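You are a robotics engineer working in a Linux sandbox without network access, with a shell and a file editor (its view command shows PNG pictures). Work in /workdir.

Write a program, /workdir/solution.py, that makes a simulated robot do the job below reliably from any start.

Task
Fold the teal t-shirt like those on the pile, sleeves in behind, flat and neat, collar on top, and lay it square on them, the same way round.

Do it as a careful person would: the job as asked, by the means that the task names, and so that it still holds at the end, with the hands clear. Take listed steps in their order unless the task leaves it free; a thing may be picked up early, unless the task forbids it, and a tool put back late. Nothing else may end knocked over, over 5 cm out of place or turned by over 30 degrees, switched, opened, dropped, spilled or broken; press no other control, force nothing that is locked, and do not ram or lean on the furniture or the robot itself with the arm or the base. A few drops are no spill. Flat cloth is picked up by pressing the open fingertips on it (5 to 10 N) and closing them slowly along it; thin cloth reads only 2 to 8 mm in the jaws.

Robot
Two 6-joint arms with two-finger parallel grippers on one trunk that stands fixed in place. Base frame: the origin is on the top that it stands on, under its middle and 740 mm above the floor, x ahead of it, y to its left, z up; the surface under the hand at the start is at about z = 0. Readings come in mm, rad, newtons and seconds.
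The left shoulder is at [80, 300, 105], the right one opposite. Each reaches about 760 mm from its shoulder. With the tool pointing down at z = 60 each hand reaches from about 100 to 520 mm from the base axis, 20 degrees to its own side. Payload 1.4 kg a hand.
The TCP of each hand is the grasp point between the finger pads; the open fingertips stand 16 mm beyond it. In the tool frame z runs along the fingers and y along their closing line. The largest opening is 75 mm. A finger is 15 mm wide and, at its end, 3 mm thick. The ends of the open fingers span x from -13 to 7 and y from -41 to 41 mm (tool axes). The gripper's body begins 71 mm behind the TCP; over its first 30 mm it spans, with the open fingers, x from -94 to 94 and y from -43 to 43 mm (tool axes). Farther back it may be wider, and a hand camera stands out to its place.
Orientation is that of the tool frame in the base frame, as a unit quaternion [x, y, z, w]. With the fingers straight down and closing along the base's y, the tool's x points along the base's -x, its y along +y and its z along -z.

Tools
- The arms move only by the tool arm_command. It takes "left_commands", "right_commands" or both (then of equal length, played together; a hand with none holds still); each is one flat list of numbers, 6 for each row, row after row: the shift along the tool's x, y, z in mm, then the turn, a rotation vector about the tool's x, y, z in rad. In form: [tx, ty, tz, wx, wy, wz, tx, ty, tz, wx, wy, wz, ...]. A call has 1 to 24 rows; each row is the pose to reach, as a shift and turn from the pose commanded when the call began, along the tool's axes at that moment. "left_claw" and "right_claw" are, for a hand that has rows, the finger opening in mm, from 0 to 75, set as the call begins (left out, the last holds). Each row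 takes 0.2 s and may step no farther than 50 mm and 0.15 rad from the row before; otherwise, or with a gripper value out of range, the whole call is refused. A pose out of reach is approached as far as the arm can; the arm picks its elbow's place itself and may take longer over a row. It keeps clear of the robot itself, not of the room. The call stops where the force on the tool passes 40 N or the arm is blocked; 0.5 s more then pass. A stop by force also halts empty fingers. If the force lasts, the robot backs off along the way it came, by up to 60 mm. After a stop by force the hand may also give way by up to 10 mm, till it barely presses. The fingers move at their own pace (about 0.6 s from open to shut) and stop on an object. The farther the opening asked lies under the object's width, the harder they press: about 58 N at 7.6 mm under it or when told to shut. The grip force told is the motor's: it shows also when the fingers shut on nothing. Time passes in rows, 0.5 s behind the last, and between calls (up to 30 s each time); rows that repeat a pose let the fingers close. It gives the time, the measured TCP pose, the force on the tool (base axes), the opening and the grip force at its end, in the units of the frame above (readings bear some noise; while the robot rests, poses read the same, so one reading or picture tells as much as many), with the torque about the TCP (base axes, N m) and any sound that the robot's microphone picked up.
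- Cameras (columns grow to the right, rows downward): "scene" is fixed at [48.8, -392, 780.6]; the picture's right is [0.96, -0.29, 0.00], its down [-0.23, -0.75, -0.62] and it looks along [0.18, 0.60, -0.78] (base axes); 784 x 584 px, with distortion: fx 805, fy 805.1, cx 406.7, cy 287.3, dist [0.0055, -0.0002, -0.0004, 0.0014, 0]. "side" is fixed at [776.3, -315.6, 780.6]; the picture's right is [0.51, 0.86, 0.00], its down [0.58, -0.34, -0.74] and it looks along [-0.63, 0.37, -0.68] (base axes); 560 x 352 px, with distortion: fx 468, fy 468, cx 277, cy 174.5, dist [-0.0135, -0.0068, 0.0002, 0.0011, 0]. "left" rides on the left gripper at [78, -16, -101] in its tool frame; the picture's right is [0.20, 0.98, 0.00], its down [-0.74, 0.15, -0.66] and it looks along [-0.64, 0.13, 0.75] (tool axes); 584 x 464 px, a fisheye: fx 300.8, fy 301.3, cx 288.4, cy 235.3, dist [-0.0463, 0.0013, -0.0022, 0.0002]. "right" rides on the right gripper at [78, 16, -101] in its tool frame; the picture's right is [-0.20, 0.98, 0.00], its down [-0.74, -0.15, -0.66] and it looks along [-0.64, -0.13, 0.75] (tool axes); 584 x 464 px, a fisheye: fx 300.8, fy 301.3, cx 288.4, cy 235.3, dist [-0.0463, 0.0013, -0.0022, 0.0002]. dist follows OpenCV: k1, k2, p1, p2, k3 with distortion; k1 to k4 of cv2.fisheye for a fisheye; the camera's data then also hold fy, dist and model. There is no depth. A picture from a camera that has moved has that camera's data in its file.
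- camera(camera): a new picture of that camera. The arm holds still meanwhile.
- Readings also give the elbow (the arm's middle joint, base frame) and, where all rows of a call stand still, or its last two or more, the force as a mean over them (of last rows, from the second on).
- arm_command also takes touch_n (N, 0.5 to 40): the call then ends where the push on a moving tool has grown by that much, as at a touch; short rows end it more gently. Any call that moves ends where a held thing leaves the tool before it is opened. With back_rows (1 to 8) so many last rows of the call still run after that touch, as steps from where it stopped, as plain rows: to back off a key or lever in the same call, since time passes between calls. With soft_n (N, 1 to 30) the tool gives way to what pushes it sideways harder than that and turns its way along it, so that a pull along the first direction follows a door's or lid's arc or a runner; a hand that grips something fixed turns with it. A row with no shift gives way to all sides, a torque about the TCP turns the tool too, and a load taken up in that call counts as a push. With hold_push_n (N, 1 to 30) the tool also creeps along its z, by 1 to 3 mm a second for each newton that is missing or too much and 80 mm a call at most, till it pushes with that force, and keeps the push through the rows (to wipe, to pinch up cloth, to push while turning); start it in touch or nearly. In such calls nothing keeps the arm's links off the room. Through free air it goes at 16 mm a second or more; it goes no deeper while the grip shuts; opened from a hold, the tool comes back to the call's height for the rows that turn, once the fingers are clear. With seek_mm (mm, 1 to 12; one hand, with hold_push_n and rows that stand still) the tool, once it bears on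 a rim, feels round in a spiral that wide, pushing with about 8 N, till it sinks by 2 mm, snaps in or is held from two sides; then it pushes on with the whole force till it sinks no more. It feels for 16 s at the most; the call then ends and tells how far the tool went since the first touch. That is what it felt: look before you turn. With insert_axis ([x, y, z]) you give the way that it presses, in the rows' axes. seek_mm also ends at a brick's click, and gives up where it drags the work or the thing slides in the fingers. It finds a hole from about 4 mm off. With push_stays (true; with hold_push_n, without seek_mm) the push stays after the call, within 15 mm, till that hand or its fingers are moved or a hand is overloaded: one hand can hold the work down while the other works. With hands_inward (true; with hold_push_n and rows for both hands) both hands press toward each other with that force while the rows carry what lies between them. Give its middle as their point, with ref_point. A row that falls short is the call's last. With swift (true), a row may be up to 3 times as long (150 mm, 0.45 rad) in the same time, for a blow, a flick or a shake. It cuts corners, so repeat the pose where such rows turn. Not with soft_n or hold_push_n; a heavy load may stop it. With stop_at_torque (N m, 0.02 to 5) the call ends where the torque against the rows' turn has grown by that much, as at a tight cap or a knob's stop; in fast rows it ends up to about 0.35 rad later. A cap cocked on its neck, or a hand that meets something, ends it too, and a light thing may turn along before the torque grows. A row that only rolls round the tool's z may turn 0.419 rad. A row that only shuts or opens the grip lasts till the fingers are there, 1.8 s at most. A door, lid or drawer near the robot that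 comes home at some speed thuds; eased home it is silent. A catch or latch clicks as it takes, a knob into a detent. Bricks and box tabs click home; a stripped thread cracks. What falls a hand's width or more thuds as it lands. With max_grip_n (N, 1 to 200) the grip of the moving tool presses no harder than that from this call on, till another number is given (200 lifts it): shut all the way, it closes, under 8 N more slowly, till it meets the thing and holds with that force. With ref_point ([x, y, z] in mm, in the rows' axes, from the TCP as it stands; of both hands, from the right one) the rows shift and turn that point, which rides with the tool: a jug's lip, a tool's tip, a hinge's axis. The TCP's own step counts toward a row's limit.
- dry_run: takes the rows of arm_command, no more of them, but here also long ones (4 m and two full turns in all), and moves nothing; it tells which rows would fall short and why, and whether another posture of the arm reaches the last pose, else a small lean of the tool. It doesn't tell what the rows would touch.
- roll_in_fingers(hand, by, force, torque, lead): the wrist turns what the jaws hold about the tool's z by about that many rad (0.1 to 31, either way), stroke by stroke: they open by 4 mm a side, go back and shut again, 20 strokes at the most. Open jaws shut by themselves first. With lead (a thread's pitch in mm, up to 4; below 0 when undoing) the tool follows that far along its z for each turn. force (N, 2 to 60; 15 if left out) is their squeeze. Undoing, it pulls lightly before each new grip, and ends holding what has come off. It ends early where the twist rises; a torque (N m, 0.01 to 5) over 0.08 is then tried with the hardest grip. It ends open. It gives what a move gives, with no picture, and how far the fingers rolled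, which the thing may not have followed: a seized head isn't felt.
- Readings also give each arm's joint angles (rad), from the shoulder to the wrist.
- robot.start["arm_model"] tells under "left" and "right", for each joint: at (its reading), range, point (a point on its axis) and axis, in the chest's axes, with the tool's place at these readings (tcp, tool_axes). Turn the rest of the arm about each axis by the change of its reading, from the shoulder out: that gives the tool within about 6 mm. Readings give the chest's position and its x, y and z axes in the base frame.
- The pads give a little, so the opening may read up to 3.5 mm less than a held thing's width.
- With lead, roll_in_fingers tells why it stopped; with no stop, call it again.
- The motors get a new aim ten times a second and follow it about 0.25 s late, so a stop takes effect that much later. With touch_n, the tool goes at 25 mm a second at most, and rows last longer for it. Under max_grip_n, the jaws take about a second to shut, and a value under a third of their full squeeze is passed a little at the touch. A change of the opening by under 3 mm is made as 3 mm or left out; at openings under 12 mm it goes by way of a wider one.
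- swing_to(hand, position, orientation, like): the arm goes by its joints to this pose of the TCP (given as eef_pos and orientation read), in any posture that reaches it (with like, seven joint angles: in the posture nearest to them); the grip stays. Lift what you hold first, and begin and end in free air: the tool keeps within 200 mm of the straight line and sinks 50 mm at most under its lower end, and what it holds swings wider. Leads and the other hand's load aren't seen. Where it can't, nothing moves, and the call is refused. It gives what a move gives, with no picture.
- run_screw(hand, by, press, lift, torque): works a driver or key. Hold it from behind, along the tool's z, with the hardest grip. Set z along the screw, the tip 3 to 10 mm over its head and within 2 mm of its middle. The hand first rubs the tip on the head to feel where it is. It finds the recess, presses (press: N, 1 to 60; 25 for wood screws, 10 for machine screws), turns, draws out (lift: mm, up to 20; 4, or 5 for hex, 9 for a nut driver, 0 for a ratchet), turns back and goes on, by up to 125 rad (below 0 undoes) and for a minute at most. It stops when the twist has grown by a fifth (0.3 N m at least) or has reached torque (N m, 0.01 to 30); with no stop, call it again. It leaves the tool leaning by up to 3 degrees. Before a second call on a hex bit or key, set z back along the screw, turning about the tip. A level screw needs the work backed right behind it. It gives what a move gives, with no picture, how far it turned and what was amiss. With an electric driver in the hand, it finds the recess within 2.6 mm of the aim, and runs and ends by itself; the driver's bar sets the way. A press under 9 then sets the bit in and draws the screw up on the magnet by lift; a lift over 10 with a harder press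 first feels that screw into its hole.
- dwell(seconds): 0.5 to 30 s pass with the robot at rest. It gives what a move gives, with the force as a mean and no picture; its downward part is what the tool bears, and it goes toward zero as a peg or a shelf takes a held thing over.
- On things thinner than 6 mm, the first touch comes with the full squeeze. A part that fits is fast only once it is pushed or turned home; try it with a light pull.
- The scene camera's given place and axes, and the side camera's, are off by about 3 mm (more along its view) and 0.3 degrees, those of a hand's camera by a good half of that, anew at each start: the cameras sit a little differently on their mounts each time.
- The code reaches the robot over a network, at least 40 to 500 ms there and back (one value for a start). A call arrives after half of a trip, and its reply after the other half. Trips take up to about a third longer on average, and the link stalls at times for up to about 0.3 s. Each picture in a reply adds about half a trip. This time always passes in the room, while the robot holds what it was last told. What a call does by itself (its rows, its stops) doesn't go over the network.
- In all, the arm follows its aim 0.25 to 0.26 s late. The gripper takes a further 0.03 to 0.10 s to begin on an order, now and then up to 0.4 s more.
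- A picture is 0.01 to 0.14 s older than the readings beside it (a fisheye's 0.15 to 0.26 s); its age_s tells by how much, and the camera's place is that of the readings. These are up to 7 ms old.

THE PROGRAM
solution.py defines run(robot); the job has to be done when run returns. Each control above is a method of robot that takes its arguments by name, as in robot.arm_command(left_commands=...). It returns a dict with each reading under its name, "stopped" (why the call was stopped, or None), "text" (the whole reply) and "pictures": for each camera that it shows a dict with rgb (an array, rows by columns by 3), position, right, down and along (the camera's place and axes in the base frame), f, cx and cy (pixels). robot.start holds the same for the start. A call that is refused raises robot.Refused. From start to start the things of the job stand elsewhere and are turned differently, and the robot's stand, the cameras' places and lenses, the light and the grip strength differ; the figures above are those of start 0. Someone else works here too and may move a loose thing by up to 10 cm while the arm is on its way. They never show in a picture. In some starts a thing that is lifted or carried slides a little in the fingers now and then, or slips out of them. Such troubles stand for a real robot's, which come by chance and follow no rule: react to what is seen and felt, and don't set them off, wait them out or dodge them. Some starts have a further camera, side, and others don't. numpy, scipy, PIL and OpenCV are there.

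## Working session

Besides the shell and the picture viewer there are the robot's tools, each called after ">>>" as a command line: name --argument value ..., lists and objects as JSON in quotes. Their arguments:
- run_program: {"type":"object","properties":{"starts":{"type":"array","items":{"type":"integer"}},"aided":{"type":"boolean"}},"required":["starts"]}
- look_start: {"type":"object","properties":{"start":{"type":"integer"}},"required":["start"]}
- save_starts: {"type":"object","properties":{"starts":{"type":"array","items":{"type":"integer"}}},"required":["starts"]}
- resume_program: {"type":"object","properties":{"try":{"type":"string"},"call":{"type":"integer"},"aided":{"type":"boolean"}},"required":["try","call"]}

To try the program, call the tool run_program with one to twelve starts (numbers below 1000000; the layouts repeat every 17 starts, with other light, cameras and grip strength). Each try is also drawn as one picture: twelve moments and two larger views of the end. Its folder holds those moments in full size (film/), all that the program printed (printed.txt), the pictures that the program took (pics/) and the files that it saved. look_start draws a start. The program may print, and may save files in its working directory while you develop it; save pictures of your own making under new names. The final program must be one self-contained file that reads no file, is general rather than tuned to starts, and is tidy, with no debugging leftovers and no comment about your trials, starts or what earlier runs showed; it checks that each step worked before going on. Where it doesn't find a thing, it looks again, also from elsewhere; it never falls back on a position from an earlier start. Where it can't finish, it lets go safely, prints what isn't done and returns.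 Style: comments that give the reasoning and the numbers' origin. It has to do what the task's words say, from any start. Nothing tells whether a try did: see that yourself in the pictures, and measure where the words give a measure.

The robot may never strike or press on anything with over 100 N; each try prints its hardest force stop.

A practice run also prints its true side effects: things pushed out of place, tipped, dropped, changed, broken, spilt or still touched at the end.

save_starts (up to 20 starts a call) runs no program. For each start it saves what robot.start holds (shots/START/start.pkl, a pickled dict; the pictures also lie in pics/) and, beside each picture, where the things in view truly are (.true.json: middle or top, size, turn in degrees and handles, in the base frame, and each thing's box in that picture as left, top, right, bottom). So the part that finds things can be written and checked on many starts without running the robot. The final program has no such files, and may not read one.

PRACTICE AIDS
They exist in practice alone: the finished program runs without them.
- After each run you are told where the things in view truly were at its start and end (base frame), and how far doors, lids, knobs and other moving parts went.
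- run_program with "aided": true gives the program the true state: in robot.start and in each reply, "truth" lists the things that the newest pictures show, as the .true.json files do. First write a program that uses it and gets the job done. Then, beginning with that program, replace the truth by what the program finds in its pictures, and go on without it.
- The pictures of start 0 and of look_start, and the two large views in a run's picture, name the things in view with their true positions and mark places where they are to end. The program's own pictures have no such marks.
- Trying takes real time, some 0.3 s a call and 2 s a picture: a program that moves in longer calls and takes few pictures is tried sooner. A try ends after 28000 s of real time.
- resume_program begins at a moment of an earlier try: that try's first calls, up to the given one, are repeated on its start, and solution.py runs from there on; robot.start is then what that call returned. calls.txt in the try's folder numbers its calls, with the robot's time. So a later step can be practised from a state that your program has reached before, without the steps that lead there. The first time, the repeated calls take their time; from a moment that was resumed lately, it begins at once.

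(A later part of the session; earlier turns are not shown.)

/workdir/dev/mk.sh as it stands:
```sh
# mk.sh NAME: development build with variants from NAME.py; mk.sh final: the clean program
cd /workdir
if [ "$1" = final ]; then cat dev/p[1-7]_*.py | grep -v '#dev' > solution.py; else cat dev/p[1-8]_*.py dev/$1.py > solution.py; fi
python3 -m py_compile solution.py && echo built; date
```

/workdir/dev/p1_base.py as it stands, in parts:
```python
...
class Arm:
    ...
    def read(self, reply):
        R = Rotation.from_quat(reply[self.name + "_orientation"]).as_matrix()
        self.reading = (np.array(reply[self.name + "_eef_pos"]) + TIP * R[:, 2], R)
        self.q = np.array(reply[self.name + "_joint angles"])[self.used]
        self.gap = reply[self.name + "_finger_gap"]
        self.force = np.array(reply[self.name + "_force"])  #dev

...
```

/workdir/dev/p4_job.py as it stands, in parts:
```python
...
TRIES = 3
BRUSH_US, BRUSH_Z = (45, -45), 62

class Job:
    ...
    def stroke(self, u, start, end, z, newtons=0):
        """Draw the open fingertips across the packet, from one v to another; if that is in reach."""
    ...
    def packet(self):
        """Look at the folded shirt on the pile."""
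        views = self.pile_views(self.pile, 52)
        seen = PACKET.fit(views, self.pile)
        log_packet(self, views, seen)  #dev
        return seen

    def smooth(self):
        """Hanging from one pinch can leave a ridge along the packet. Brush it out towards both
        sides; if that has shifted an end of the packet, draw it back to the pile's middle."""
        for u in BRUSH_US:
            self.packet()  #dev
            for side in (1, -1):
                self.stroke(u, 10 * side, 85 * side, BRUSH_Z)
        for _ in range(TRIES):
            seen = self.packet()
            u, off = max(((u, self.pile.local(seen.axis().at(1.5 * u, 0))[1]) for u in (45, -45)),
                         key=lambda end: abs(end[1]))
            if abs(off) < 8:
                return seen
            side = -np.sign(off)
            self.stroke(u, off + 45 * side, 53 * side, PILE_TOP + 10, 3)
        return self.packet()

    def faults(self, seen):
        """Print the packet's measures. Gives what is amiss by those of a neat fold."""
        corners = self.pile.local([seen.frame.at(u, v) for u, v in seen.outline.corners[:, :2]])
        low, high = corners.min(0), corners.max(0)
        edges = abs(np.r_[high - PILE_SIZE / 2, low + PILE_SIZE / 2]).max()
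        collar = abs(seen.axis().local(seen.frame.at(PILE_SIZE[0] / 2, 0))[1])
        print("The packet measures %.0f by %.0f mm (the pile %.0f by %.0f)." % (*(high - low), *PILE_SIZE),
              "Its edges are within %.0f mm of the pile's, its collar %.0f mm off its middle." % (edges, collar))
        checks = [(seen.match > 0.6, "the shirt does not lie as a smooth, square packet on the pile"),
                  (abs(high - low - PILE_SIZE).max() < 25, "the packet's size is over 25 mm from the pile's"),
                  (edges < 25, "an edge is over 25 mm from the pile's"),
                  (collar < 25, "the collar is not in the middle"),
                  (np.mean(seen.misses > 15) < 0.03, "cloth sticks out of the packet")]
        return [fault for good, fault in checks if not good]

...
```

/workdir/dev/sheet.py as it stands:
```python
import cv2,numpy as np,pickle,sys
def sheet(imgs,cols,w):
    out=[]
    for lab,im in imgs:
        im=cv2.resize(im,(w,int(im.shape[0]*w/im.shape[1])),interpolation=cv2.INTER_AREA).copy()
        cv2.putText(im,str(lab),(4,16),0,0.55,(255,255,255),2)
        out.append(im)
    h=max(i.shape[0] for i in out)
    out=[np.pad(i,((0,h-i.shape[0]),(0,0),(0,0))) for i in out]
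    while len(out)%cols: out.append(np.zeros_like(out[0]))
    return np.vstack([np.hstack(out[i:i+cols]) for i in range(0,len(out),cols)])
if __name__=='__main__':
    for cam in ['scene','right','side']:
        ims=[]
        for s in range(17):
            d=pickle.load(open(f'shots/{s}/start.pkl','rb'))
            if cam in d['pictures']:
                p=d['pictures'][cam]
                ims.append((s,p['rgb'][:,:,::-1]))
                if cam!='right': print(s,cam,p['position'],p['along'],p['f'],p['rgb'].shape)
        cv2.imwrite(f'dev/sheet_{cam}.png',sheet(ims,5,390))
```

```bash
cd /workdir/dev; sed -n 295,340p p1_base.py; sed -n 1,60p p2_see.py; N=4 COLS=8 python3 pk.py 053
```

```text
                return False
        return True

    def rows(self, ways, step):
        """Straight rows through each hand's true waypoints, the hands keeping in step. A row may
        go 50 mm and 0.15 rad at most."""
        aims = {h: [self.arms[h].aim] + [self.arms[h].for_motors(pose) for pose in way] for h, way in ways.items()}
        rows = {h: [] for h in ways}
        for k in range(len(next(iter(ways.values())))):
            legs = {h: aims[h][k:k + 2] for h in ways}
            n = max(int(np.ceil(max(length(b[0] - a[0]) / step, length(rotvec(a[1].T @ b[1])) / 0.14, 1e-3)))
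                    for a, b in legs.values())
            for h, (a, b) in legs.items():
                rows[h] += [between(a, b, (i + 1) / n) for i in range(n)]
        return rows

    def move(self, ways, step=40.0, claws=None, rest=0, **options):
        rows = self.rows(ways, step)
        return self.play({h: r + r[-1:] * rest for h, r in rows.items()}, claws, **options)

    def hold(self, hands, claws):
        return self.play({h: [self.arms[h].aim] for h in hands}, claws)

    def sweep(self, legs):
        """Rows that take each hand by its joints from one aim to another: in reach throughout."""
        ends = {h: [self.arms[h].solve(aim) for aim in leg] for h, leg in legs.items()}
        ways = {h: self.arms[h].forward(np.linspace(*ends[h], 41))[:2] for h in legs}
        n = int(max(max(length(np.diff(tips - TIP * R[..., 2], axis=0)).max() / 47,
                        length(rotvec(R[1:] @ R[:-1].swapaxes(1, 2))).max() / 0.14)
                    for tips, R in ways.values()) * 40) + 1
        return {h: list(zip(*self.arms[h].forward(np.linspace(*ends[h], n + 1)[1:-1])[:2])) + [legs[h][1]]
                if n > 1 else [legs[h][1]] for h in legs}

    def room(self, rows):
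        """The least gap that rows leave between the arms, to the mast, and over cloth and pile."""
        balls = []
        for h, arm in self.arms.items():
            tips, turns = zip(*rows.get(h, [arm.aim]))
            balls.append(arm.balls((np.array(tips), np.array(turns))))
        low = min(min(p[2] for p, _ in way) - min(way[0][0][2], way[-1][0][2], 90) + 15 for way in rows.values())
        return min(apart(*balls).min(), low, *(arm.free(b).min() for arm, b in zip(self.arms.values(), balls)))

    def travel(self, goals, claws=None):
        """Take empty hands to true poses, straight or with one or both first drawing back."""
        now = {h: self.arms[h].aim for h in goals}
        aims = {h: self.arms[h].for_motors(pose) for h, pose in goals.items()}


# ---------------------------------------------------------------- seeing

class View:
    """A picture, sorted into teal cloth, yellow cloth and bare top, with its camera."""

    def __init__(self, picture, arm=None):
        self.picture, self.arm = picture, arm
        self.place = np.array(picture["position"], float)
        self.axes = np.array([picture[k] for k in ("right", "down", "along")], float)
        self.error_map = arm.error_map(arm.q) if arm else None
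        self.own = np.zeros(6)      # this picture's own shift and turn, beyond its arm's error
        r, g, b = cv2.split(cv2.GaussianBlur(picture["rgb"].astype(np.float32), (0, 0), 0.8))
        total = r + g + b + 30      # the 30 keeps the grain of dark parts from counting as colour
        # Shares of the brightness hold under shadows and exposure. Green less red: teal 0.1 to
        # 0.3, the top -0.08 to -0.2, the robot near 0. Green less blue: yellow over 0.2.
        self.green, self.warm = (g - r) / total, (g - b) / total
        self.bright = total  #dev
        self.teal = (self.green > 0.06) & (self.warm > -0.05) & (total > 95)
        self.yellow = (self.warm + self.green > 0.125) & (self.green < 0.02) & (total > 150)
        self.bare = (self.green < -0.055) & (self.warm + self.green < 0.07) & (total > 110)

    def camera(self):
        """The camera's true place and axes."""
        e = self.own.copy()
        if self.arm:
            a = self.error_map @ self.arm.error
            e += np.r_[a[:3] + np.cross(a[3:], self.place), a[3:]]
        return self.place + e[:3], self.axes @ rot(e[3:]).T

    def lens(self, x, y, z):
        """Directions in the camera's axes to pixels."""
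        p = self.picture
        k = p.get("dist", np.zeros(5))
        if p.get("model") == "fisheye":
            r = np.hypot(x, y)
            t = np.arctan2(r, z)
            s = t * (1 + t**2 * (k[0] + t**2 * (k[1] + t**2 * (k[2] + t**2 * k[3])))) / np.maximum(r, 1e-9)
            a, b, seen = x * s, y * s, t < 1.04      # the lens's circle ends at about 61 degrees
        else:
            x, y = x / np.maximum(z, 1e-3), y / np.maximum(z, 1e-3)
            r = np.minimum(x * x + y * y, 2.0)
            s = 1 + r * (k[0] + r * (k[1] + r * k[4]))
            a = x * s + 2 * k[2] * x * y + k[3] * (r + 2 * x * x)
            b = y * s + 2 * k[3] * x * y + k[2] * (r + 2 * y * y)
            seen = r < 2.0
        return np.where(seen, p["f"] * a + p["cx"], -9), np.where(seen, p.get("fy", p["f"]) * b + p["cy"], -9)

    def rays(self, pixels):
        """Pixels to unit directions in the camera's axes."""
        p = self.picture
        K = np.array([[p["f"], 0, p["cx"]], [0, p.get("fy", p["f"]), p["cy"]], [0, 0, 1.0]])
        if len(pixels) == 0:
            return np.zeros((0, 3))
        undo = cv2.fisheye.undistortPoints if p.get("model") == "fisheye" else cv2.undistortPoints
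        flat = undo(np.asarray(pixels, float)[:, None], K, np.asarray(p.get("dist", np.zeros(5)), float))[:, 0]
        d = np.c_[flat, np.ones(len(flat))]
        return d / np.linalg.norm(d, axis=1)[:, None]

22100 L0 60 strip ['-64', '-86', '63', '91']
     [w 171/155 c 2/-8 top 91 neck -26] .. [w 182/155 c -4/-10 top 78 neck -16] .. [w 187/153 c -4/18 top 78 neck -20]  ~-45:-31>-53 [w 185/152 c -8/16 top 78 neck -23]  ~-45:-34>-53 [w 184/152 c -9/14 top 78 neck -24]  ~-45:-35>-53 [w 183/153 c -8/14 top 78 neck -25]
22104 L4 60 strip ['-67', '-88', '65', '83'] Not done: the packet's size is over 25 mm from the pile's
     [w 174/158 c -8/3 top 82 neck -15] .. [w 174/161 c -13/6 top 77 neck -19] .. [w 177/161 c -18/26 top 81 neck -43]  ~-45:-28>-53 [w 180/160 c -21/25 top 81 neck -47]  ~45:29>53 [w 176/163 c -17/22 top 79 neck -33]  ~-45:-31>-53 [w 175/164 c -20/26 top 78 neck -40]
22108 L8 60 strip ['-66', '-86', '65', '88']
     [w 164/147 c -4/8 top 86 neck -17] .. [w 159/147 c -16/10 top 84 neck -25] .. [w 165/148 c -8/20 top 79 neck -19]  ~-45:-31>-53 [w 160/149 c -18/16 top 82 neck -28]  ~45:32>53 [w 167/149 c -6/16 top 78 neck -15]  ~-45:-32>-53 [w 164/149 c -12/16 top 79 neck -22]
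22112 L12 60 strip ['-61', '-87', '64', '84']
     [w 177/137 c -2/2 top 78 neck -5] .. [w 185/143 c 10/4 top 76 neck 7] .. [w 191/146 c 10/43 top 72 neck 8]  ~-45:-10>-53 [w 184/136 c 1/31 top 75 neck -1]  ~-45:-21>-53 [w 180/138 c -2/28 top 76 neck -7]  ~-45:-24>-53 [w 180/139 c -5/26 top 77 neck -9]
22113 L13 60 strip ['-73', '-88', '71', '89']
     [w 181/158 c 14/-6 top 82 neck 3] .. [w 187/159 c 22/-2 top 78 neck 12] .. [w 189/160 c 20/37 top 77 neck 11]  ~-45:-12>-53 [w 187/155 c 10/18 top 76 neck 1]  ~-45:-28>-53 [w 187/153 c 10/16 top 76 neck 0]  ~-45:-31>-53 [w 186/152 c 8/13 top 77 neck 0]
22116 L16 60 strip ['-67', '-87', '64', '90']
     [w 183/156 c -4/-3 top 80 neck -15] .. [w 185/156 c -4/0 top 83 neck -6] .. [w 191/152 c 6/23 top 75 neck 6]  ~-45:-26>-53 [w 188/153 c -1/20 top 79 neck -4]  ~-45:-30>-53 [w 186/154 c -4/20 top 79 neck -9]  ~-45:-30>-53 [w 184/154 c -7/20 top 80 neck -12]
22117 L0 65 strip ['-70', '-83', '71', '88']
     [w 183/153 c -8/-10 top 80 neck -18] .. [w 187/153 c -6/-8 top 79 neck -14] .. [w 187/155 c -2/-4 top 77 neck -13]
22118 L1 65 strip ['-71', '-95', '74', '85']
     [w 178/149 c 16/-4 top 85 neck 13] .. [w 179/148 c 12/-5 top 85 neck 11] .. [w 181/148 c 14/-1 top 80 neck 11]  ~45:-34>-53 [w 176/148 c -2/-2 top 81 neck -6]
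22124 L7 65 strip ['68', '89', '-69', '-87']
     [w 188/160 c 8/-10 top 81 neck 9] .. [w 191/161 c 10/-8 top 80 neck 10] .. [w 191/161 c 8/-6 top 74 neck 10]
22128 L11 65 strip ['-66', '-82', '65', '87']
     [w 174/151 c -4/-2 top 80 neck -13] .. [w 177/153 c 4/-2 top 79 neck -5] .. [w 178/157 c 7/-0 top 77 neck -3]
22129 L12 65 strip ['-62', '-86', '63', '89']
     [w 182/148 c -1/-11 top 78 neck -11] .. [w 184/152 c 7/-8 top 76 neck -1] .. [w 187/149 c 6/48 top 76 neck -2]  ~-45:-7>-53 [w 183/146 c -4/43 top 74 neck -10]  ~-45:-12>-53 [w 181/143 c -8/38 top 76 neck -17]  ~-45:-18>-53 [w 181/143 c -12/32 top 76 neck -20]
22130 L13 65 strip ['-66', '-93', '69', '88'] Not done: the packet's size is over 25 mm from the pile's
     [w 193/151 c 6/-4 top 84 neck 2] .. [w 199/152 c 8/0 top 83 neck 8] .. [w 203/133 c 12/54 top 77 neck 12]  ~-45:-1>-53 [w 202/141 c -7/26 top 80 neck -7]  ~-45:-27>-53 [w 200/142 c -8/22 top 80 neck -9]  ~-45:-30>-53 [w 203/146 c -14/22 top 79 neck -11]
```

View /workdir/dev/v.png

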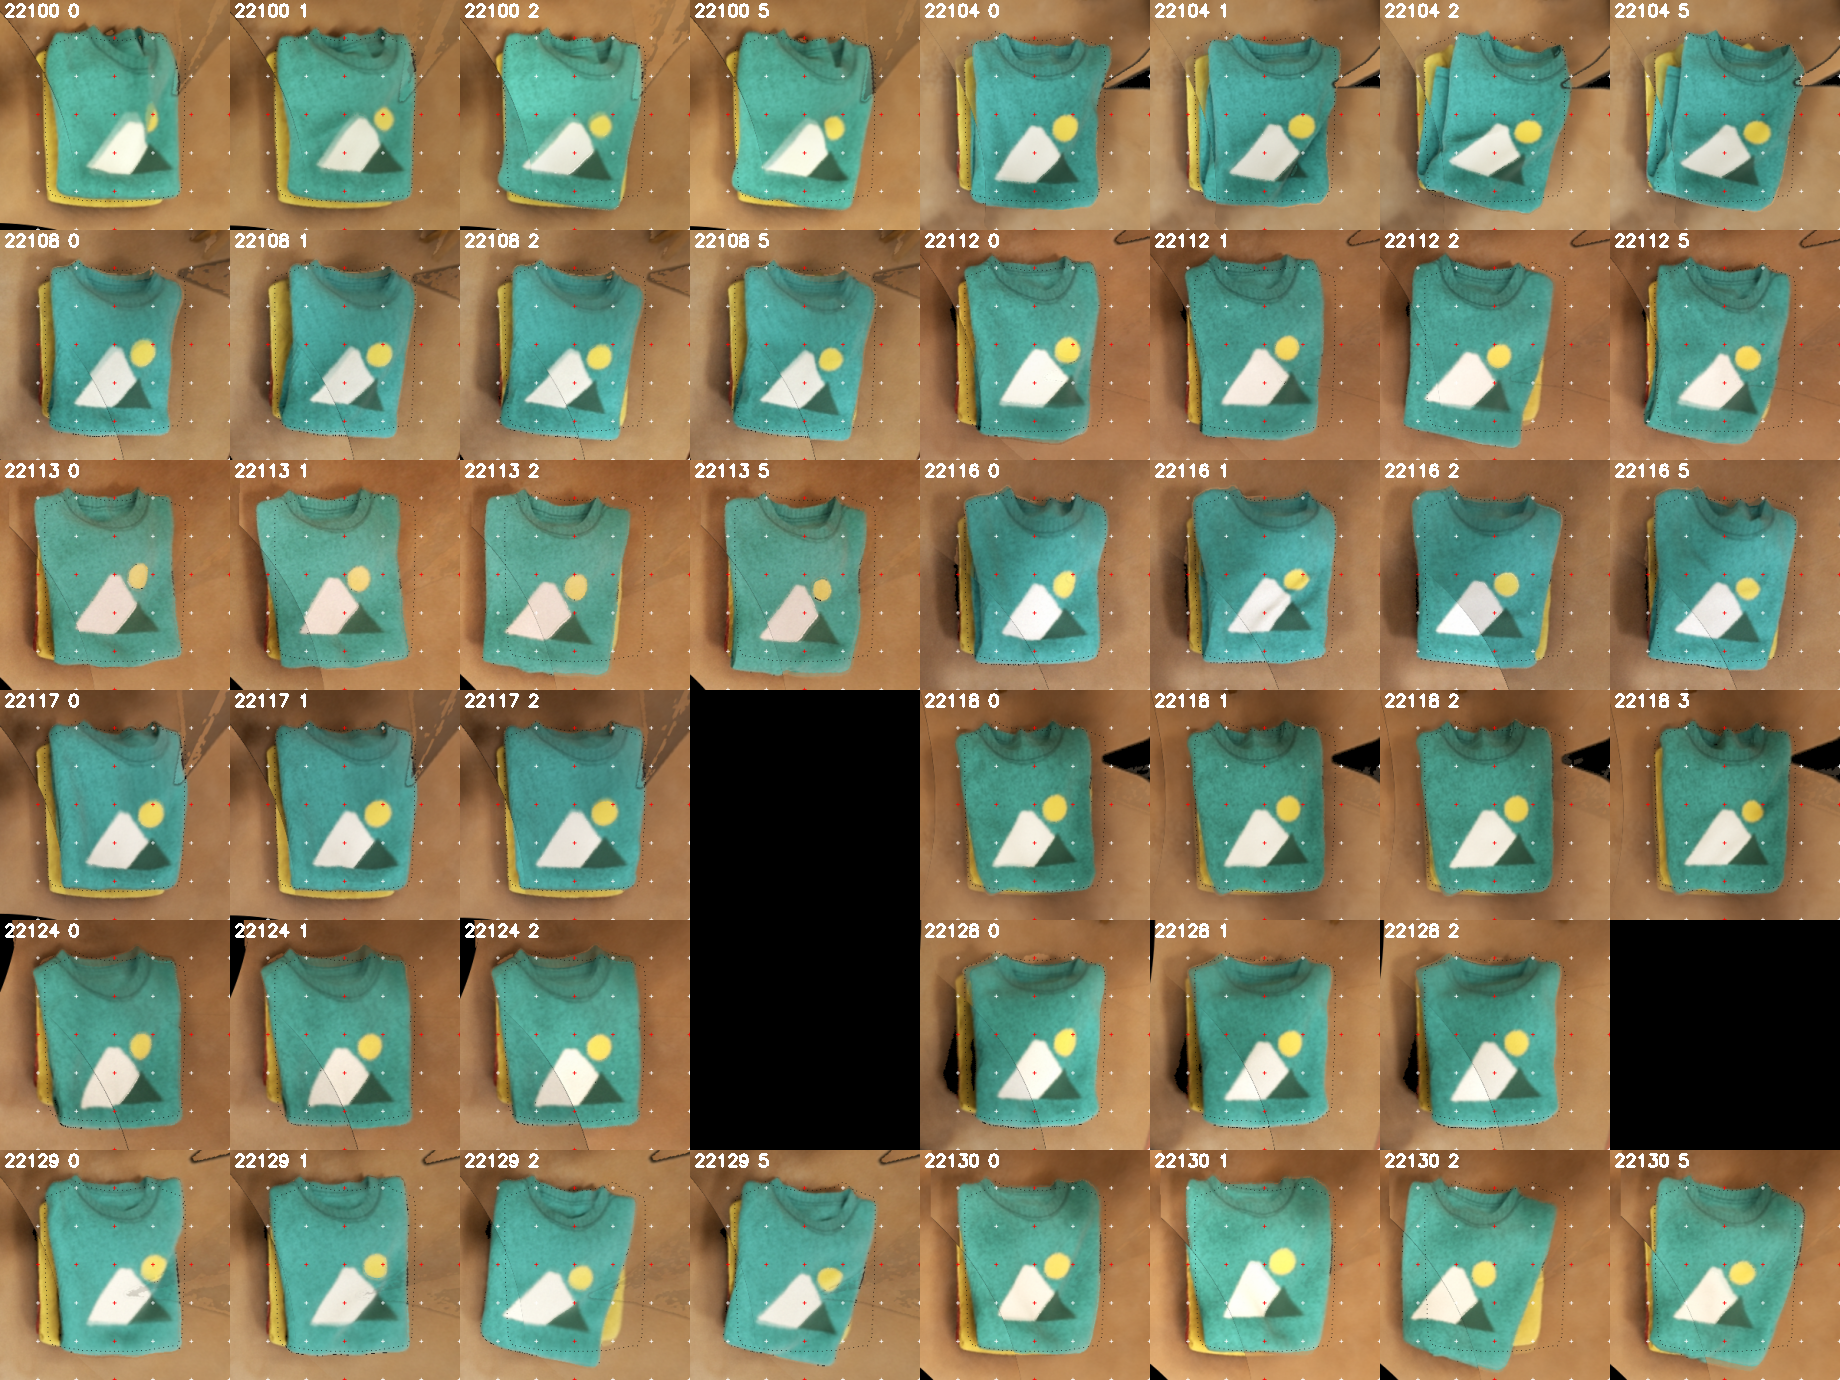

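```bash
cd /workdir/dev; cat > t41.py <<'E'
import glob,re,numpy as np
R=[]
for d in sorted(glob.glob('/workdir/runs/0[345]*_start*')):
    try: L=[re.sub(r'\s+',' ',l).strip() for l in open(d+'/log.txt')]
    except: continue
    sv=[l for l in L if re.match(r'survey \[-?1, -?1\]',l)]
    res=[(i,l) for i,l in enumerate(L) if l.startswith('RESULT') or l.startswith('PACKET 0')]
    if not sv or not res: continue
    s=list(map(int,re.findall(r'-?\d+(?=\.)',sv[-1].split('[array')[1])))
    i,l=res[0]
    own=[x for x in L[:i+2] if x.startswith('own')]
    print(d.split('/')[-1],s,l[:150],re.findall(r'top ([\d.]+)',own[-1]) if own else '')
E
python3 t41.py | awk 'NR%9==0' | cut -c1-230; python3 t41.py | wc -l
```

```text
031_start574 [-76, -89, 76, 95] RESULT [-114.6 -112.7] [125.9 112.5] near [[-112.0, -45.0], [-112.0, 80.0]] turn -2.3 match 78.7 out 0 95.2 ['87.0']
032_start635 [-66, -91, 64, 93] RESULT [-117.8 -100.9] [122.6 100.9] near [[-121.0, -69.0], [-119.0, 74.0]] turn -0.2 match 80.9 out 0 99.5 ['81.0']
033_start628 [-68, -95, 67, 90] RESULT [-124.1 -110.3] [114. 90.5] near [[-115.0, -87.0], [-106.0, 72.0]] turn -0.4 match 84.7 out 0 107.6 ['79.0']
033_start679 [-50, -98, 49, 92] RESULT [-117.2 -93.2] [110.7 92.3] near [[-109.0, -65.0], [-103.0, 71.0]] turn 1.2 match 82.8 out 0 108.6 ['86.0']
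034_start739 [-67, -76, 66, 83] RESULT [-122.8 -90.2] [103.5 83.1] near [[-103.0, -73.0], [-104.0, 63.0]] turn -1.8 match 82.0 out 0 116.4 ['89.0']
036_start788 [77, 92, -77, -87] RESULT [-123. -98.3] [113. 104.] near [[-119.0, -71.0], [-105.0, 88.0]] turn 2.2 match 87.3 out 0 119.7 ['80.0']
037_start845 [-59, -86, 59, 83] RESULT [-121.5 -96.5] [117.9 75.6] near [[-118.0, -83.0], [-112.0, 72.0]] turn -0.4 match 84.7 out 0 100.1 ['90.0']
040_start896 [-72, -87, 70, 91] RESULT [-117.7 -98.4] [126.5 98.6] near [[-122.0, -81.0], [-117.0, 82.0]] turn 2.1 match 75.6 out 0 100.2 ['78.0']
041_start918 [-66, -90, 65, 90] RESULT [-120.7 -89.1] [122.4 100.3] near [[-108.0, -74.0], [-112.0, 84.0]] turn 4.5 match 80.1 out 0 168.2 ['78.0']
042_start1032 [-70, -84, 69, 88] RESULT [-114.7 -85.4] [117. 92.2] near [[-107.0, -87.0], [-110.0, 75.0]] turn 2.3 match 86.2 out 0 105.6 ['87.0']
042_start1100 [-67, -81, 67, 88] RESULT [-120.4 -88.2] [120.4 92.5] near [[-112.0, -83.0], [-118.0, 68.0]] turn 5.0 match 84.5 out 0 117.4 ['80.0']
043_start1139 [-64, -88, 64, 85] RESULT [-113.6 -91.7] [117.1 86.1] near [[-110.0, -79.0], [-109.0, 67.0]] turn 0.2 match 80.4 out 0 100.7 ['79.0']
053_start22116 [-67, -87, 64, 90] PACKET 0 u -118 115 shoulder -96 87 near -81 75 match 86 out 0 136.2 ['80.0']
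123
```

```bash
cd /workdir/dev; cat > t41.py <<'E'
import glob,re,numpy as np
R=[]
for d in sorted(glob.glob('/workdir/runs/0[345]*_start*')):
    if d.split('/')[-1]<'037': continue
    try: L=[re.sub(r'\s+',' ',l).strip() for l in open(d+'/log.txt')]
    except: continue
    sv=[l for l in L if re.match(r'survey \[-?1, -?1\]',l)]
    res=[(i,l) for i,l in enumerate(L) if l.startswith('RESULT') or l.startswith('PACKET 0')]
    if not sv or not res: continue
    s=list(map(int,re.findall(r'-?\d+(?=\.)',sv[-1].split('[array')[1])))
    i,l=res[0]
    own=[x for x in L[:i+2] if x.startswith('own')]
    t=re.findall(r'top ([\d.]+)',own[-1]) if own else ''
    if not t: continue
    x=list(map(float,re.findall(r'-?\d+\.?\d*',l)))
    w=x[3]-x[1] if l.startswith('RES') else x[4]-x[3]
    R.append((w-abs(s[1])-abs(s[3]),float(t[0]),w,abs(s[1])+abs(s[3]),d.split('/')[-1]))
R.sort()
for r in R: print('%5.0f top %.0f w %.0f strip %.0f %s L%d'%(*r,int(r[4].split('start')[1])%17))
E
python3 t41.py | paste - - 
```

```text
  -15 top 87 w 173 strip 188 040_start884 L0	  -12 top 91 w 171 strip 183 037_start816 L0
  -10 top 86 w 164 strip 174 053_start22108 L8	  -10 top 89 w 181 strip 191 040_start913 L12
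   -6 top 91 w 171 strip 177 053_start22100 L0	   -6 top 81 w 172 strip 178 042_start1088 L0
   -4 top 87 w 180 strip 184 042_start1049 L12	   -3 top 80 w 166 strip 169 043_start1137 L15
   -2 top 92 w 186 strip 188 041_start947 L12	   -2 top 85 w 178 strip 180 053_start22118 L1
   -1 top 83 w 179 strip 180 042_start1050 L13	   -0 top 76 w 171 strip 171 043_start1135 L13
   -0 top 84 w 187 strip 187 037_start864 L14	    1 top 88 w 180 strip 179 042_start1037 L0
    1 top 91 w 181 strip 180 037_start880 L13	    2 top 82 w 194 strip 192 040_start901 L0
    2 top 86 w 178 strip 176 043_start1132 L10	    2 top 79 w 181 strip 179 040_start894 L10
    2 top 80 w 172 strip 170 042_start1054 L0	    2 top 89 w 179 strip 177 037_start872 L5
    2 top 96 w 197 strip 195 041_start935 L0	    3 top 77 w 180 strip 177 042_start1084 L13
    3 top 82 w 174 strip 171 053_start22104 L4	    3 top 90 w 172 strip 169 037_start845 L12
    3 top 84 w 176 strip 173 043_start1134 L12	    4 top 82 w 181 strip 177 053_start22113 L13
    4 top 79 w 178 strip 174 043_start1129 L7	    5 top 79 w 178 strip 173 043_start1139 L0
    5 top 80 w 174 strip 169 053_start22128 L11	    6 top 87 w 178 strip 172 042_start1032 L12
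    6 top 79 w 185 strip 179 040_start897 L13	    6 top 78 w 177 strip 171 053_start22112 L12
    6 top 80 w 183 strip 177 053_start22116 L16	    7 top 78 w 182 strip 175 053_start22129 L12
    7 top 84 w 189 strip 182 040_start914 L13	    8 top 80 w 185 strip 177 037_start834 L1
    8 top 81 w 192 strip 184 037_start870 L3	    9 top 85 w 195 strip 186 040_start898 L14
    9 top 78 w 189 strip 180 041_start918 L0	    9 top 88 w 179 strip 170 037_start831 L15
   10 top 81 w 179 strip 169 042_start1044 L7	   10 top 81 w 184 strip 174 043_start1122 L0
   10 top 80 w 185 strip 175 043_start1151 L12	   10 top 93 w 200 strip 190 040_start911 L10
   11 top 80 w 186 strip 175 043_start1138 L16	   12 top 80 w 181 strip 169 042_start1100 L12
   12 top 91 w 193 strip 181 043_start1173 L0	   12 top 80 w 183 strip 171 053_start22117 L0
   12 top 81 w 188 strip 176 053_start22124 L7	   12 top 84 w 193 strip 181 053_start22130 L13
   13 top 76 w 195 strip 182 040_start899 L15	   13 top 88 w 206 strip 193 040_start915 L14
   15 top 83 w 193 strip 178 041_start969 L0	   15 top 82 w 199 strip 184 037_start823 L7
   18 top 91 w 219 strip 201 041_start952 L0	   19 top 79 w 189 strip 170 043_start1128 L6
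   19 top 79 w 205 strip 186 037_start852 L2	   19 top 78 w 197 strip 178 040_start896 L12
   20 top 86 w 177 strip 157 043_start1185 L12	   20 top 80 w 200 strip 180 041_start930 L12
   20 top 80 w 201 strip 181 037_start861 L11	   20 top 83 w 196 strip 176 042_start1020 L0
   20 top 83 w 192 strip 171 042_start1066 L12	   22 top 79 w 206 strip 184 041_start974 L5
   43 top 87 w 229 strip 186 041_start959 L7	
```

```bash
cd /workdir/dev; python3 - <<'E'
s=open('p4_job.py').read()
a=s.index("    def smooth(self):"); b=s.index("    def faults(self, seen):")
s=s[:a]+'''    def smooth(self):
        """Hanging from one pinch can leave a ridge along the packet. Brush it out towards both sides."""
        for z in BRUSH_ZS:
            self.packet()  #dev
            for side in BRUSH_SIDES:
                self.stroke(BRUSH_U, BRUSH_FROM * side, 85 * side, z)
        return self.packet()

'''+s[b:]
s=s.replace("BRUSH_US, BRUSH_Z = (45, -45), 62","BRUSH_U, BRUSH_ZS, BRUSH_SIDES, BRUSH_FROM = 45, (69, 65, 62), (1, -1), 10")
open('p4_job.py','w').write(s)
E
cat > e33.py <<'E'
def vary(n):
    pass
E
sh mk.sh e33; python3 -c "
print([(17*k+l) for k,l in [(1310,0),(1311,0),(1312,0),(1313,0),(1310,12),(1311,12),(1312,12),(1310,13),(1311,13),(1310,10),(1310,14),(1310,5)]])"
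```

```text
built
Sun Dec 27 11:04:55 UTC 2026
[22270, 22287, 22304, 22321, 22282, 22299, 22316, 22283, 22300, 22280, 22284, 22275]
```

>>> run_program --starts '[22270,22287,22304,22321,22282,22299,22316,22283,22300,22280,22284,22275]' --aided true

```text
start 22270: the program ran to its end; ended at 168 s after 102 calls; force stops 0; side effects: none; picture: runs/054_start22270/film.png
truly, at the start (base frame, mm): teal t-shirt middle [302.0, -14.0, 2.0], its own corners (two of the hem, then the upper outer ends) [[25.0, -83.0, 2.0], [279.0, -299.0, 2.0], [568.0, -90.0, 3.0], [183.0, 236.0, 3.0]], the middle of its top edge [433.0, 140.0, 2.0], 100% lying open; folded yellow t-shirt middle [498.0, -328.0, 31.0], turned -35.0 degrees; folded red t-shirt middle [507.0, -318.0, 10.0], turned -37.0 degrees; starch tin middle [177.0, 559.0, 159.0], turned -45.0 degrees
truly, at the end (base frame, mm): teal t-shirt middle [504.0, -334.0, 56.0], its own corners (two of the hem, then the upper outer ends) [[536.0, -272.0, 50.0], [544.0, -284.0, 50.0], [481.0, -244.0, 50.0], [578.0, -309.0, 65.0]], the middle of its top edge [583.0, -249.0, 42.0], 27% lying open; starch tin middle [177.0, 559.0, 159.0], turned -45.0 degrees; folded yellow t-shirt middle [498.0, -328.0, 31.0], turned -35.0 degrees; folded red t-shirt middle [507.0, -318.0, 10.0], turned -37.0 degrees

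start 22287: the program ran to its end; ended at 190 s after 102 calls; force stops 0; side effects: none; picture: runs/054_start22287/film.png
truly, at the start (base frame, mm): teal t-shirt middle [302.0, -14.0, 2.0], its own corners (two of the hem, then the upper outer ends) [[25.0, -83.0, 2.0], [279.0, -299.0, 2.0], [568.0, -90.0, 3.0], [183.0, 236.0, 3.0]], the middle of its top edge [433.0, 140.0, 2.0], 100% lying open; folded yellow t-shirt middle [498.0, -328.0, 31.0], turned -35.0 degrees; folded red t-shirt middle [507.0, -318.0, 10.0], turned -37.0 degrees; starch tin middle [177.0, 559.0, 159.0], turned -45.0 degrees
truly, at the end (base frame, mm): teal t-shirt middle [500.0, -330.0, 57.0], its own corners (two of the hem, then the upper outer ends) [[538.0, -268.0, 48.0], [547.0, -268.0, 52.0], [509.0, -257.0, 52.0], [575.0, -298.0, 64.0]], the middle of its top edge [548.0, -228.0, 54.0], 26% lying open; starch tin middle [177.0, 559.0, 159.0], turned -45.0 degrees; folded yellow t-shirt middle [498.0, -328.0, 31.0], turned -35.0 degrees; folded red t-shirt middle [507.0, -318.0, 10.0], turned -37.0 degrees; soap tin middle [85.0, 651.0, 139.0], turned -45.0 degrees

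start 22304: the program ran to its end; ended at 160 s after 102 calls; force stops 0; side effects: none; picture: runs/054_start22304/film.png
truly, at the start (base frame, mm): teal t-shirt middle [302.0, -14.0, 2.0], its own corners (two of the hem, then the upper outer ends) [[25.0, -83.0, 2.0], [279.0, -299.0, 2.0], [568.0, -90.0, 3.0], [183.0, 236.0, 3.0]], the middle of its top edge [433.0, 140.0, 2.0], 100% lying open; folded yellow t-shirt middle [498.0, -328.0, 31.0], turned -35.0 degrees; folded red t-shirt middle [507.0, -318.0, 10.0], turned -37.0 degrees; starch tin middle [177.0, 559.0, 159.0], turned -45.0 degrees
truly, at the end (base frame, mm): teal t-shirt middle [497.0, -333.0, 56.0], its own corners (two of the hem, then the upper outer ends) [[540.0, -279.0, 51.0], [543.0, -270.0, 48.0], [466.0, -247.0, 51.0], [570.0, -302.0, 61.0]], the middle of its top edge [569.0, -244.0, 52.0], 26% lying open; starch tin middle [177.0, 559.0, 159.0], turned -45.0 degrees; folded yellow t-shirt middle [498.0, -328.0, 31.0], turned -35.0 degrees; folded red t-shirt middle [507.0, -318.0, 10.0], turned -37.0 degrees

start 22321: the program ran to its end; ended at 163 s after 102 calls; force stops 0; side effects: none; picture: runs/054_start22321/film.png
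truly, at the start (base frame, mm): teal t-shirt middle [302.0, -14.0, 2.0], its own corners (two of the hem, then the upper outer ends) [[25.0, -83.0, 2.0], [279.0, -299.0, 2.0], [568.0, -90.0, 3.0], [183.0, 236.0, 3.0]], the middle of its top edge [433.0, 140.0, 2.0], 100% lying open; folded yellow t-shirt middle [498.0, -328.0, 31.0], turned -35.0 degrees; folded red t-shirt middle [507.0, -318.0, 10.0], turned -37.0 degrees; starch tin middle [177.0, 559.0, 159.0], turned -45.0 degrees
truly, at the end (base frame, mm): teal t-shirt middle [512.0, -340.0, 55.0], its own corners (two of the hem, then the upper outer ends) [[541.0, -266.0, 50.0], [574.0, -282.0, 58.0], [500.0, -259.0, 55.0], [586.0, -309.0, 63.0]], the middle of its top edge [594.0, -256.0, 48.0], 27% lying open; starch tin middle [177.0, 559.0, 159.0], turned -45.0 degrees; folded yellow t-shirt middle [498.0, -328.0, 31.0], turned -35.0 degrees; folded red t-shirt middle [507.0, -318.0, 10.0], turned -37.0 degrees; soap tin middle [85.0, 651.0, 139.0], turned -45.0 degrees

start 22282: the program ran to its end; ended at 198 s after 101 calls; force stops 0; side effects: none; picture: runs/054_start22282/film.png
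truly, at the start (base frame, mm): teal t-shirt middle [280.0, -7.0, 2.0], its own corners (two of the hem, then the upper outer ends) [[13.0, -108.0, 2.0], [290.0, -292.0, 2.0], [553.0, -51.0, 3.0], [133.0, 228.0, 3.0]], the middle of its top edge [392.0, 162.0, 2.0], 100% lying open; folded yellow t-shirt middle [421.0, -280.0, 31.0], turned -24.0 degrees; folded red t-shirt middle [431.0, -273.0, 10.0], turned -27.0 degrees; starch tin middle [177.0, 559.0, 159.0], turned -45.0 degrees
truly, at the end (base frame, mm): teal t-shirt middle [378.0, -268.0, 54.0], its own corners (two of the hem, then the upper outer ends) [[419.0, -231.0, 51.0], [416.0, -218.0, 47.0], [363.0, -199.0, 45.0], [415.0, -202.0, 55.0]], the middle of its top edge [399.0, -147.0, 30.0], 26% lying open; folded yellow t-shirt middle [421.0, -280.0, 31.0], turned -24.0 degrees; folded red t-shirt middle [431.0, -273.0, 10.0], turned -27.0 degrees; starch tin middle [177.0, 559.0, 159.0], turned -45.0 degrees; soap tin middle [85.0, 651.0, 139.0], turned -45.0 degrees

start 22299: the program ran to its end; ended at 172 s after 101 calls; force stops 0; side effects: none; picture: runs/054_start22299/film.png
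truly, at the start (base frame, mm): teal t-shirt middle [280.0, -7.0, 2.0], its own corners (two of the hem, then the upper outer ends) [[13.0, -108.0, 2.0], [290.0, -292.0, 2.0], [553.0, -51.0, 3.0], [133.0, 228.0, 3.0]], the middle of its top edge [392.0, 162.0, 2.0], 100% lying open; folded yellow t-shirt middle [421.0, -280.0, 31.0], turned -24.0 degrees; folded red t-shirt middle [431.0, -273.0, 10.0], turned -27.0 degrees; starch tin middle [177.0, 559.0, 159.0], turned -45.0 degrees
truly, at the end (base frame, mm): teal t-shirt middle [410.0, -281.0, 54.0], its own corners (two of the hem, then the upper outer ends) [[430.0, -212.0, 48.0], [462.0, -232.0, 47.0], [373.0, -202.0, 42.0], [471.0, -227.0, 57.0]], the middle of its top edge [440.0, -161.0, 41.0], 29% lying open; folded yellow t-shirt middle [421.0, -280.0, 31.0], turned -24.0 degrees; folded red t-shirt middle [431.0, -273.0, 10.0], turned -27.0 degrees; starch tin middle [177.0, 559.0, 159.0], turned -45.0 degrees; soap tin middle [85.0, 651.0, 139.0], turned -45.0 degrees

start 22316: the program ran to its end; ended at 170 s after 101 calls; force stops 0; side effects: none; picture: runs/054_start22316/film.png
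truly, at the start (base frame, mm): teal t-shirt middle [280.0, -7.0, 2.0], its own corners (two of the hem, then the upper outer ends) [[13.0, -108.0, 2.0], [290.0, -292.0, 2.0], [553.0, -51.0, 3.0], [133.0, 228.0, 3.0]], the middle of its top edge [392.0, 162.0, 2.0], 100% lying open; folded yellow t-shirt middle [421.0, -280.0, 31.0], turned -24.0 degrees; folded red t-shirt middle [431.0, -273.0, 10.0], turned -27.0 degrees; starch tin middle [177.0, 559.0, 159.0], turned -45.0 degrees
truly, at the end (base frame, mm): teal t-shirt middle [414.0, -290.0, 57.0], its own corners (two of the hem, then the upper outer ends) [[443.0, -232.0, 43.0], [439.0, -221.0, 48.0], [382.0, -226.0, 47.0], [468.0, -252.0, 64.0]], the middle of its top edge [449.0, -185.0, 50.0], 26% lying open; folded yellow t-shirt middle [421.0, -280.0, 31.0], turned -24.0 degrees; folded red t-shirt middle [431.0, -273.0, 10.0], turned -27.0 degrees; starch tin middle [177.0, 559.0, 159.0], turned -45.0 degrees; soap tin middle [85.0, 651.0, 139.0], turned -45.0 degrees

start 22283: the program ran to its end; ended at 159 s after 101 calls; force stops 0; side effects: none; picture: runs/054_start22283/film.png
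truly, at the start (base frame, mm): teal t-shirt middle [337.0, 104.0, 2.0], its own corners (two of the hem, then the upper outer ends) [[53.0, 81.0, 2.0], [269.0, -172.0, 2.0], [588.0, -14.0, 3.0], [261.0, 370.0, 3.0]], the middle of its top edge [491.0, 236.0, 2.0], 100% lying open; folded yellow t-shirt middle [475.0, -335.0, 31.0], turned -13.0 degrees; folded red t-shirt middle [487.0, -330.0, 10.0], turned -16.0 degrees; starch tin middle [177.0, 559.0, 159.0], turned -45.0 degrees
truly, at the end (base frame, mm): teal t-shirt middle [488.0, -337.0, 59.0], its own corners (two of the hem, then the upper outer ends) [[502.0, -278.0, 48.0], [505.0, -272.0, 50.0], [473.0, -259.0, 52.0], [555.0, -282.0, 60.0]], the middle of its top edge [522.0, -230.0, 43.0], 25% lying open; starch tin middle [177.0, 559.0, 159.0], turned -45.0 degrees; folded yellow t-shirt middle [475.0, -335.0, 31.0], turned -13.0 degrees; folded red t-shirt middle [487.0, -330.0, 10.0], turned -16.0 degrees; soap tin middle [85.0, 651.0, 139.0], turned -45.0 degrees

start 22300: the program ran to its end; ended at 178 s after 101 calls; force stops 0; side effects: none; picture: runs/054_start22300/film.png
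truly, at the start (base frame, mm): teal t-shirt middle [337.0, 104.0, 2.0], its own corners (two of the hem, then the upper outer ends) [[53.0, 81.0, 2.0], [269.0, -172.0, 2.0], [588.0, -14.0, 3.0], [261.0, 370.0, 3.0]], the middle of its top edge [491.0, 236.0, 2.0], 100% lying open; folded yellow t-shirt middle [475.0, -335.0, 31.0], turned -13.0 degrees; folded red t-shirt middle [487.0, -330.0, 10.0], turned -16.0 degrees; starch tin middle [177.0, 559.0, 159.0], turned -45.0 degrees
truly, at the end (base frame, mm): teal t-shirt middle [499.0, -345.0, 55.0], its own corners (two of the hem, then the upper outer ends) [[500.0, -269.0, 50.0], [522.0, -273.0, 56.0], [456.0, -258.0, 54.0], [572.0, -314.0, 52.0]], the middle of its top edge [546.0, -244.0, 43.0], 26% lying open; starch tin middle [177.0, 559.0, 159.0], turned -45.0 degrees; folded yellow t-shirt middle [475.0, -335.0, 31.0], turned -13.0 degrees; folded red t-shirt middle [487.0, -330.0, 10.0], turned -16.0 degrees

start 22280: the program ran to its end; ended at 181 s after 103 calls; force stops 0; side effects: none; picture: runs/054_start22280/film.png
truly, at the start (base frame, mm): teal t-shirt middle [335.0, 29.0, 2.0], its own corners (two of the hem, then the upper outer ends) [[75.0, 146.0, 2.0], [141.0, -180.0, 2.0], [498.0, -195.0, 3.0], [397.0, 299.0, 3.0]], the middle of its top edge [534.0, 70.0, 2.0], 100% lying open; folded yellow t-shirt middle [287.0, -400.0, 31.0], turned -118.0 degrees; folded red t-shirt middle [291.0, -407.0, 10.0], turned -120.0 degrees; starch tin middle [620.0, 470.0, 159.0], turned -90.0 degrees; button tin middle [620.0, -510.0, 146.0], turned -90.0 degrees; soap tin middle [620.0, 600.0, 139.0], turned -90.0 degrees
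truly, at the end (base frame, mm): teal t-shirt middle [286.0, -384.0, 56.0], its own corners (two of the hem, then the upper outer ends) [[348.0, -418.0, 49.0], [349.0, -428.0, 50.0], [353.0, -387.0, 64.0], [316.0, -468.0, 62.0]], the middle of its top edge [402.0, -409.0, 43.0], 27% lying open; folded yellow t-shirt middle [287.0, -400.0, 31.0], turned -118.0 degrees; folded red t-shirt middle [291.0, -407.0, 10.0], turned -120.0 degrees; starch tin middle [620.0, 470.0, 159.0], turned -90.0 degrees; button tin middle [620.0, -510.0, 146.0], turned -90.0 degrees; soap tin middle [620.0, 600.0, 139.0], turned -90.0 degrees

start 22284: the program ran to its end; ended at 186 s after 102 calls; force stops 0; side effects: none; picture: runs/054_start22284/film.png
truly, at the start (base frame, mm): teal t-shirt middle [392.0, 85.0, 2.0], its own corners (two of the hem, then the upper outer ends) [[231.0, 321.0, 2.0], [117.0, 8.0, 2.0], [413.0, -191.0, 3.0], [586.0, 283.0, 3.0]], the middle of its top edge [582.0, 16.0, 2.0], 100% lying open; folded yellow t-shirt middle [318.0, -377.0, 31.0], turned -98.0 degrees; folded red t-shirt middle [326.0, -393.0, 10.0], turned -100.0 degrees; button tin middle [670.0, -460.0, 146.0], turned -90.0 degrees; starch tin middle [670.0, 520.0, 159.0], turned -90.0 degrees; soap tin middle [670.0, 650.0, 139.0], turned -90.0 degrees
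truly, at the end (base frame, mm): teal t-shirt middle [322.0, -352.0, 56.0], its own corners (two of the hem, then the upper outer ends) [[387.0, -363.0, 48.0], [395.0, -352.0, 54.0], [375.0, -307.0, 51.0], [384.0, -396.0, 63.0]], the middle of its top edge [438.0, -351.0, 41.0], 25% lying open; folded yellow t-shirt middle [318.0, -377.0, 31.0], turned -98.0 degrees; folded red t-shirt middle [326.0, -393.0, 10.0], turned -100.0 degrees; button tin middle [670.0, -460.0, 146.0], turned -90.0 degrees; starch tin middle [670.0, 520.0, 159.0], turned -90.0 degrees

start 22275: the program ran to its end; ended at 174 s after 102 calls; force stops 0; side effects: none; picture: runs/054_start22275/film.png
truly, at the start (base frame, mm): teal t-shirt middle [387.0, 105.0, 2.0], its own corners (two of the hem, then the upper outer ends) [[193.0, 314.0, 2.0], [127.0, -12.0, 2.0], [449.0, -165.0, 3.0], [550.0, 329.0, 3.0]], the middle of its top edge [586.0, 64.0, 2.0], 100% lying open; folded yellow t-shirt middle [295.0, -350.0, 31.0], turned -98.0 degrees; folded red t-shirt middle [304.0, -365.0, 10.0], turned -101.0 degrees; button tin middle [670.0, -460.0, 146.0], turned -90.0 degrees; starch tin middle [670.0, 520.0, 159.0], turned -90.0 degrees; soap tin middle [670.0, 650.0, 139.0], turned -90.0 degrees
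truly, at the end (base frame, mm): teal t-shirt middle [295.0, -341.0, 55.0], its own corners (two of the hem, then the upper outer ends) [[349.0, -341.0, 48.0], [353.0, -358.0, 45.0], [351.0, -310.0, 43.0], [371.0, -394.0, 52.0]], the middle of its top edge [416.0, -362.0, 29.0], 28% lying open; folded yellow t-shirt middle [295.0, -350.0, 31.0], turned -98.0 degrees; folded red t-shirt middle [304.0, -365.0, 10.0], turned -101.0 degrees; button tin middle [670.0, -460.0, 146.0], turned -90.0 degrees; starch tin middle [670.0, 520.0, 159.0], turned -90.0 degrees
```

```bash
cd /workdir/dev; N=4 COLS=8 python3 pk.py 054
```

```text
22270 L0 strip ['-72', '-87', '70', '86']
     [w 175/162 c 0/-7 top 82 neck -17] .. [w 177/161 c -0/-6 top 80 neck -17] .. [w 180/163 c -2/-8 top 76 neck -16] .. [w 176/166 c -5/-7 top 77 neck -24]
22275 L5 strip ['-71', '-86', '71', '87']
     [w 168/152 c -1/2 top 84 neck -1] .. [w 177/150 c 4/3 top 80 neck 0] .. [w 185/148 c 12/6 top 81 neck 3] .. [w 187/148 c 16/4 top 81 neck 4]
22280 L10 strip ['-68', '-87', '66', '84']
     [w 179/152 c 2/0 top 86 neck -2] .. [w 185/150 c 14/1 top 81 neck 18] .. [w 185/150 c 16/2 top 80 neck 21] .. [w 187/145 c 24/4 top 88 neck 41]
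22282 L12 strip ['-62', '-83', '63', '96'] Not done: an edge is over 25 mm from the pile's; the collar is not in the middle; cloth sticks out o
     [w 173/145 c -2/-4 top 84 neck -21] .. [w 181/149 c 6/-2 top 78 neck -12] .. [w 183/151 c 24/-2 top 79 neck 8] .. [w 142/167 c 38/16 top 99 neck 73]
22283 L13 strip ['-63', '-91', '65', '86']
     [w 184/142 c 2/-4 top 84 neck -11] .. [w 184/145 c 0/-6 top 84 neck -10] .. [w 182/144 c -1/-4 top 84 neck -10] .. [w 180/144 c -8/-7 top 84 neck -19]
22284 L14 strip ['-68', '-92', '69', '87'] Not done: an edge is over 25 mm from the pile's
     [w 173/160 c 2/1 top 80 neck -3] .. [w 176/160 c 13/3 top 82 neck 4] .. [w 179/153 c 24/10 top 86 neck 21] .. [w 174/146 c 34/17 top 94 neck 43]
22287 L0 strip ['-65', '-88', '65', '89']
     [w 182/156 c 6/-9 top 85 neck 5] .. [w 190/156 c 6/-9 top 83 neck 8] .. [w 195/156 c 10/-10 top 82 neck 14] .. [w 193/155 c 8/-16 top 81 neck 14]
22299 L12 strip ['-65', '-88', '66', '89'] Not done: the packet's size is over 25 mm from the pile's; an edge is over 25 mm from the pile's
     [w 193/148 c -2/-10 top 81 neck -8] .. [w 196/152 c 1/-7 top 79 neck -5] .. [w 197/152 c 8/-5 top 76 neck 3] .. [w 196/161 c 33/-4 top 75 neck 34]
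22300 L13 strip ['-71', '-79', '70', '85']
     [w 176/154 c 6/-5 top 78 neck 1] .. [w 179/154 c 6/-5 top 76 neck 2] .. [w 168/163 c -3/-2 top 79 neck -11] .. [w 164/170 c -22/-9 top 79 neck -48]
22304 L0 strip ['-67', '-87', '68', '90']
     [w 187/153 c 0/-6 top 79 neck -10] .. [w 189/155 c 2/-4 top 78 neck -9] .. [w 190/155 c 5/-2 top 77 neck -7] .. [w 190/157 c 5/-2 top 77 neck -8]
22316 L12 strip ['-64', '-82', '67', '94'] Not done: the packet's size is over 25 mm from the pile's
     [w 168/168 c 7/-13 top 85 neck -7] .. [w 173/169 c 14/-14 top 83 neck 0] .. [w 182/171 c 22/-14 top 81 neck 9] .. [w 185/169 c 26/-14 top 80 neck 13]
22321 L0 strip ['-64', '-90', '67', '89']
     [w 178/162 c -5/-13 top 76 neck -19] .. [w 182/161 c -2/-10 top 75 neck -19] .. [w 188/160 c -6/-10 top 76 neck -18] .. [w 172/171 c -8/-12 top 81 neck -33]
```

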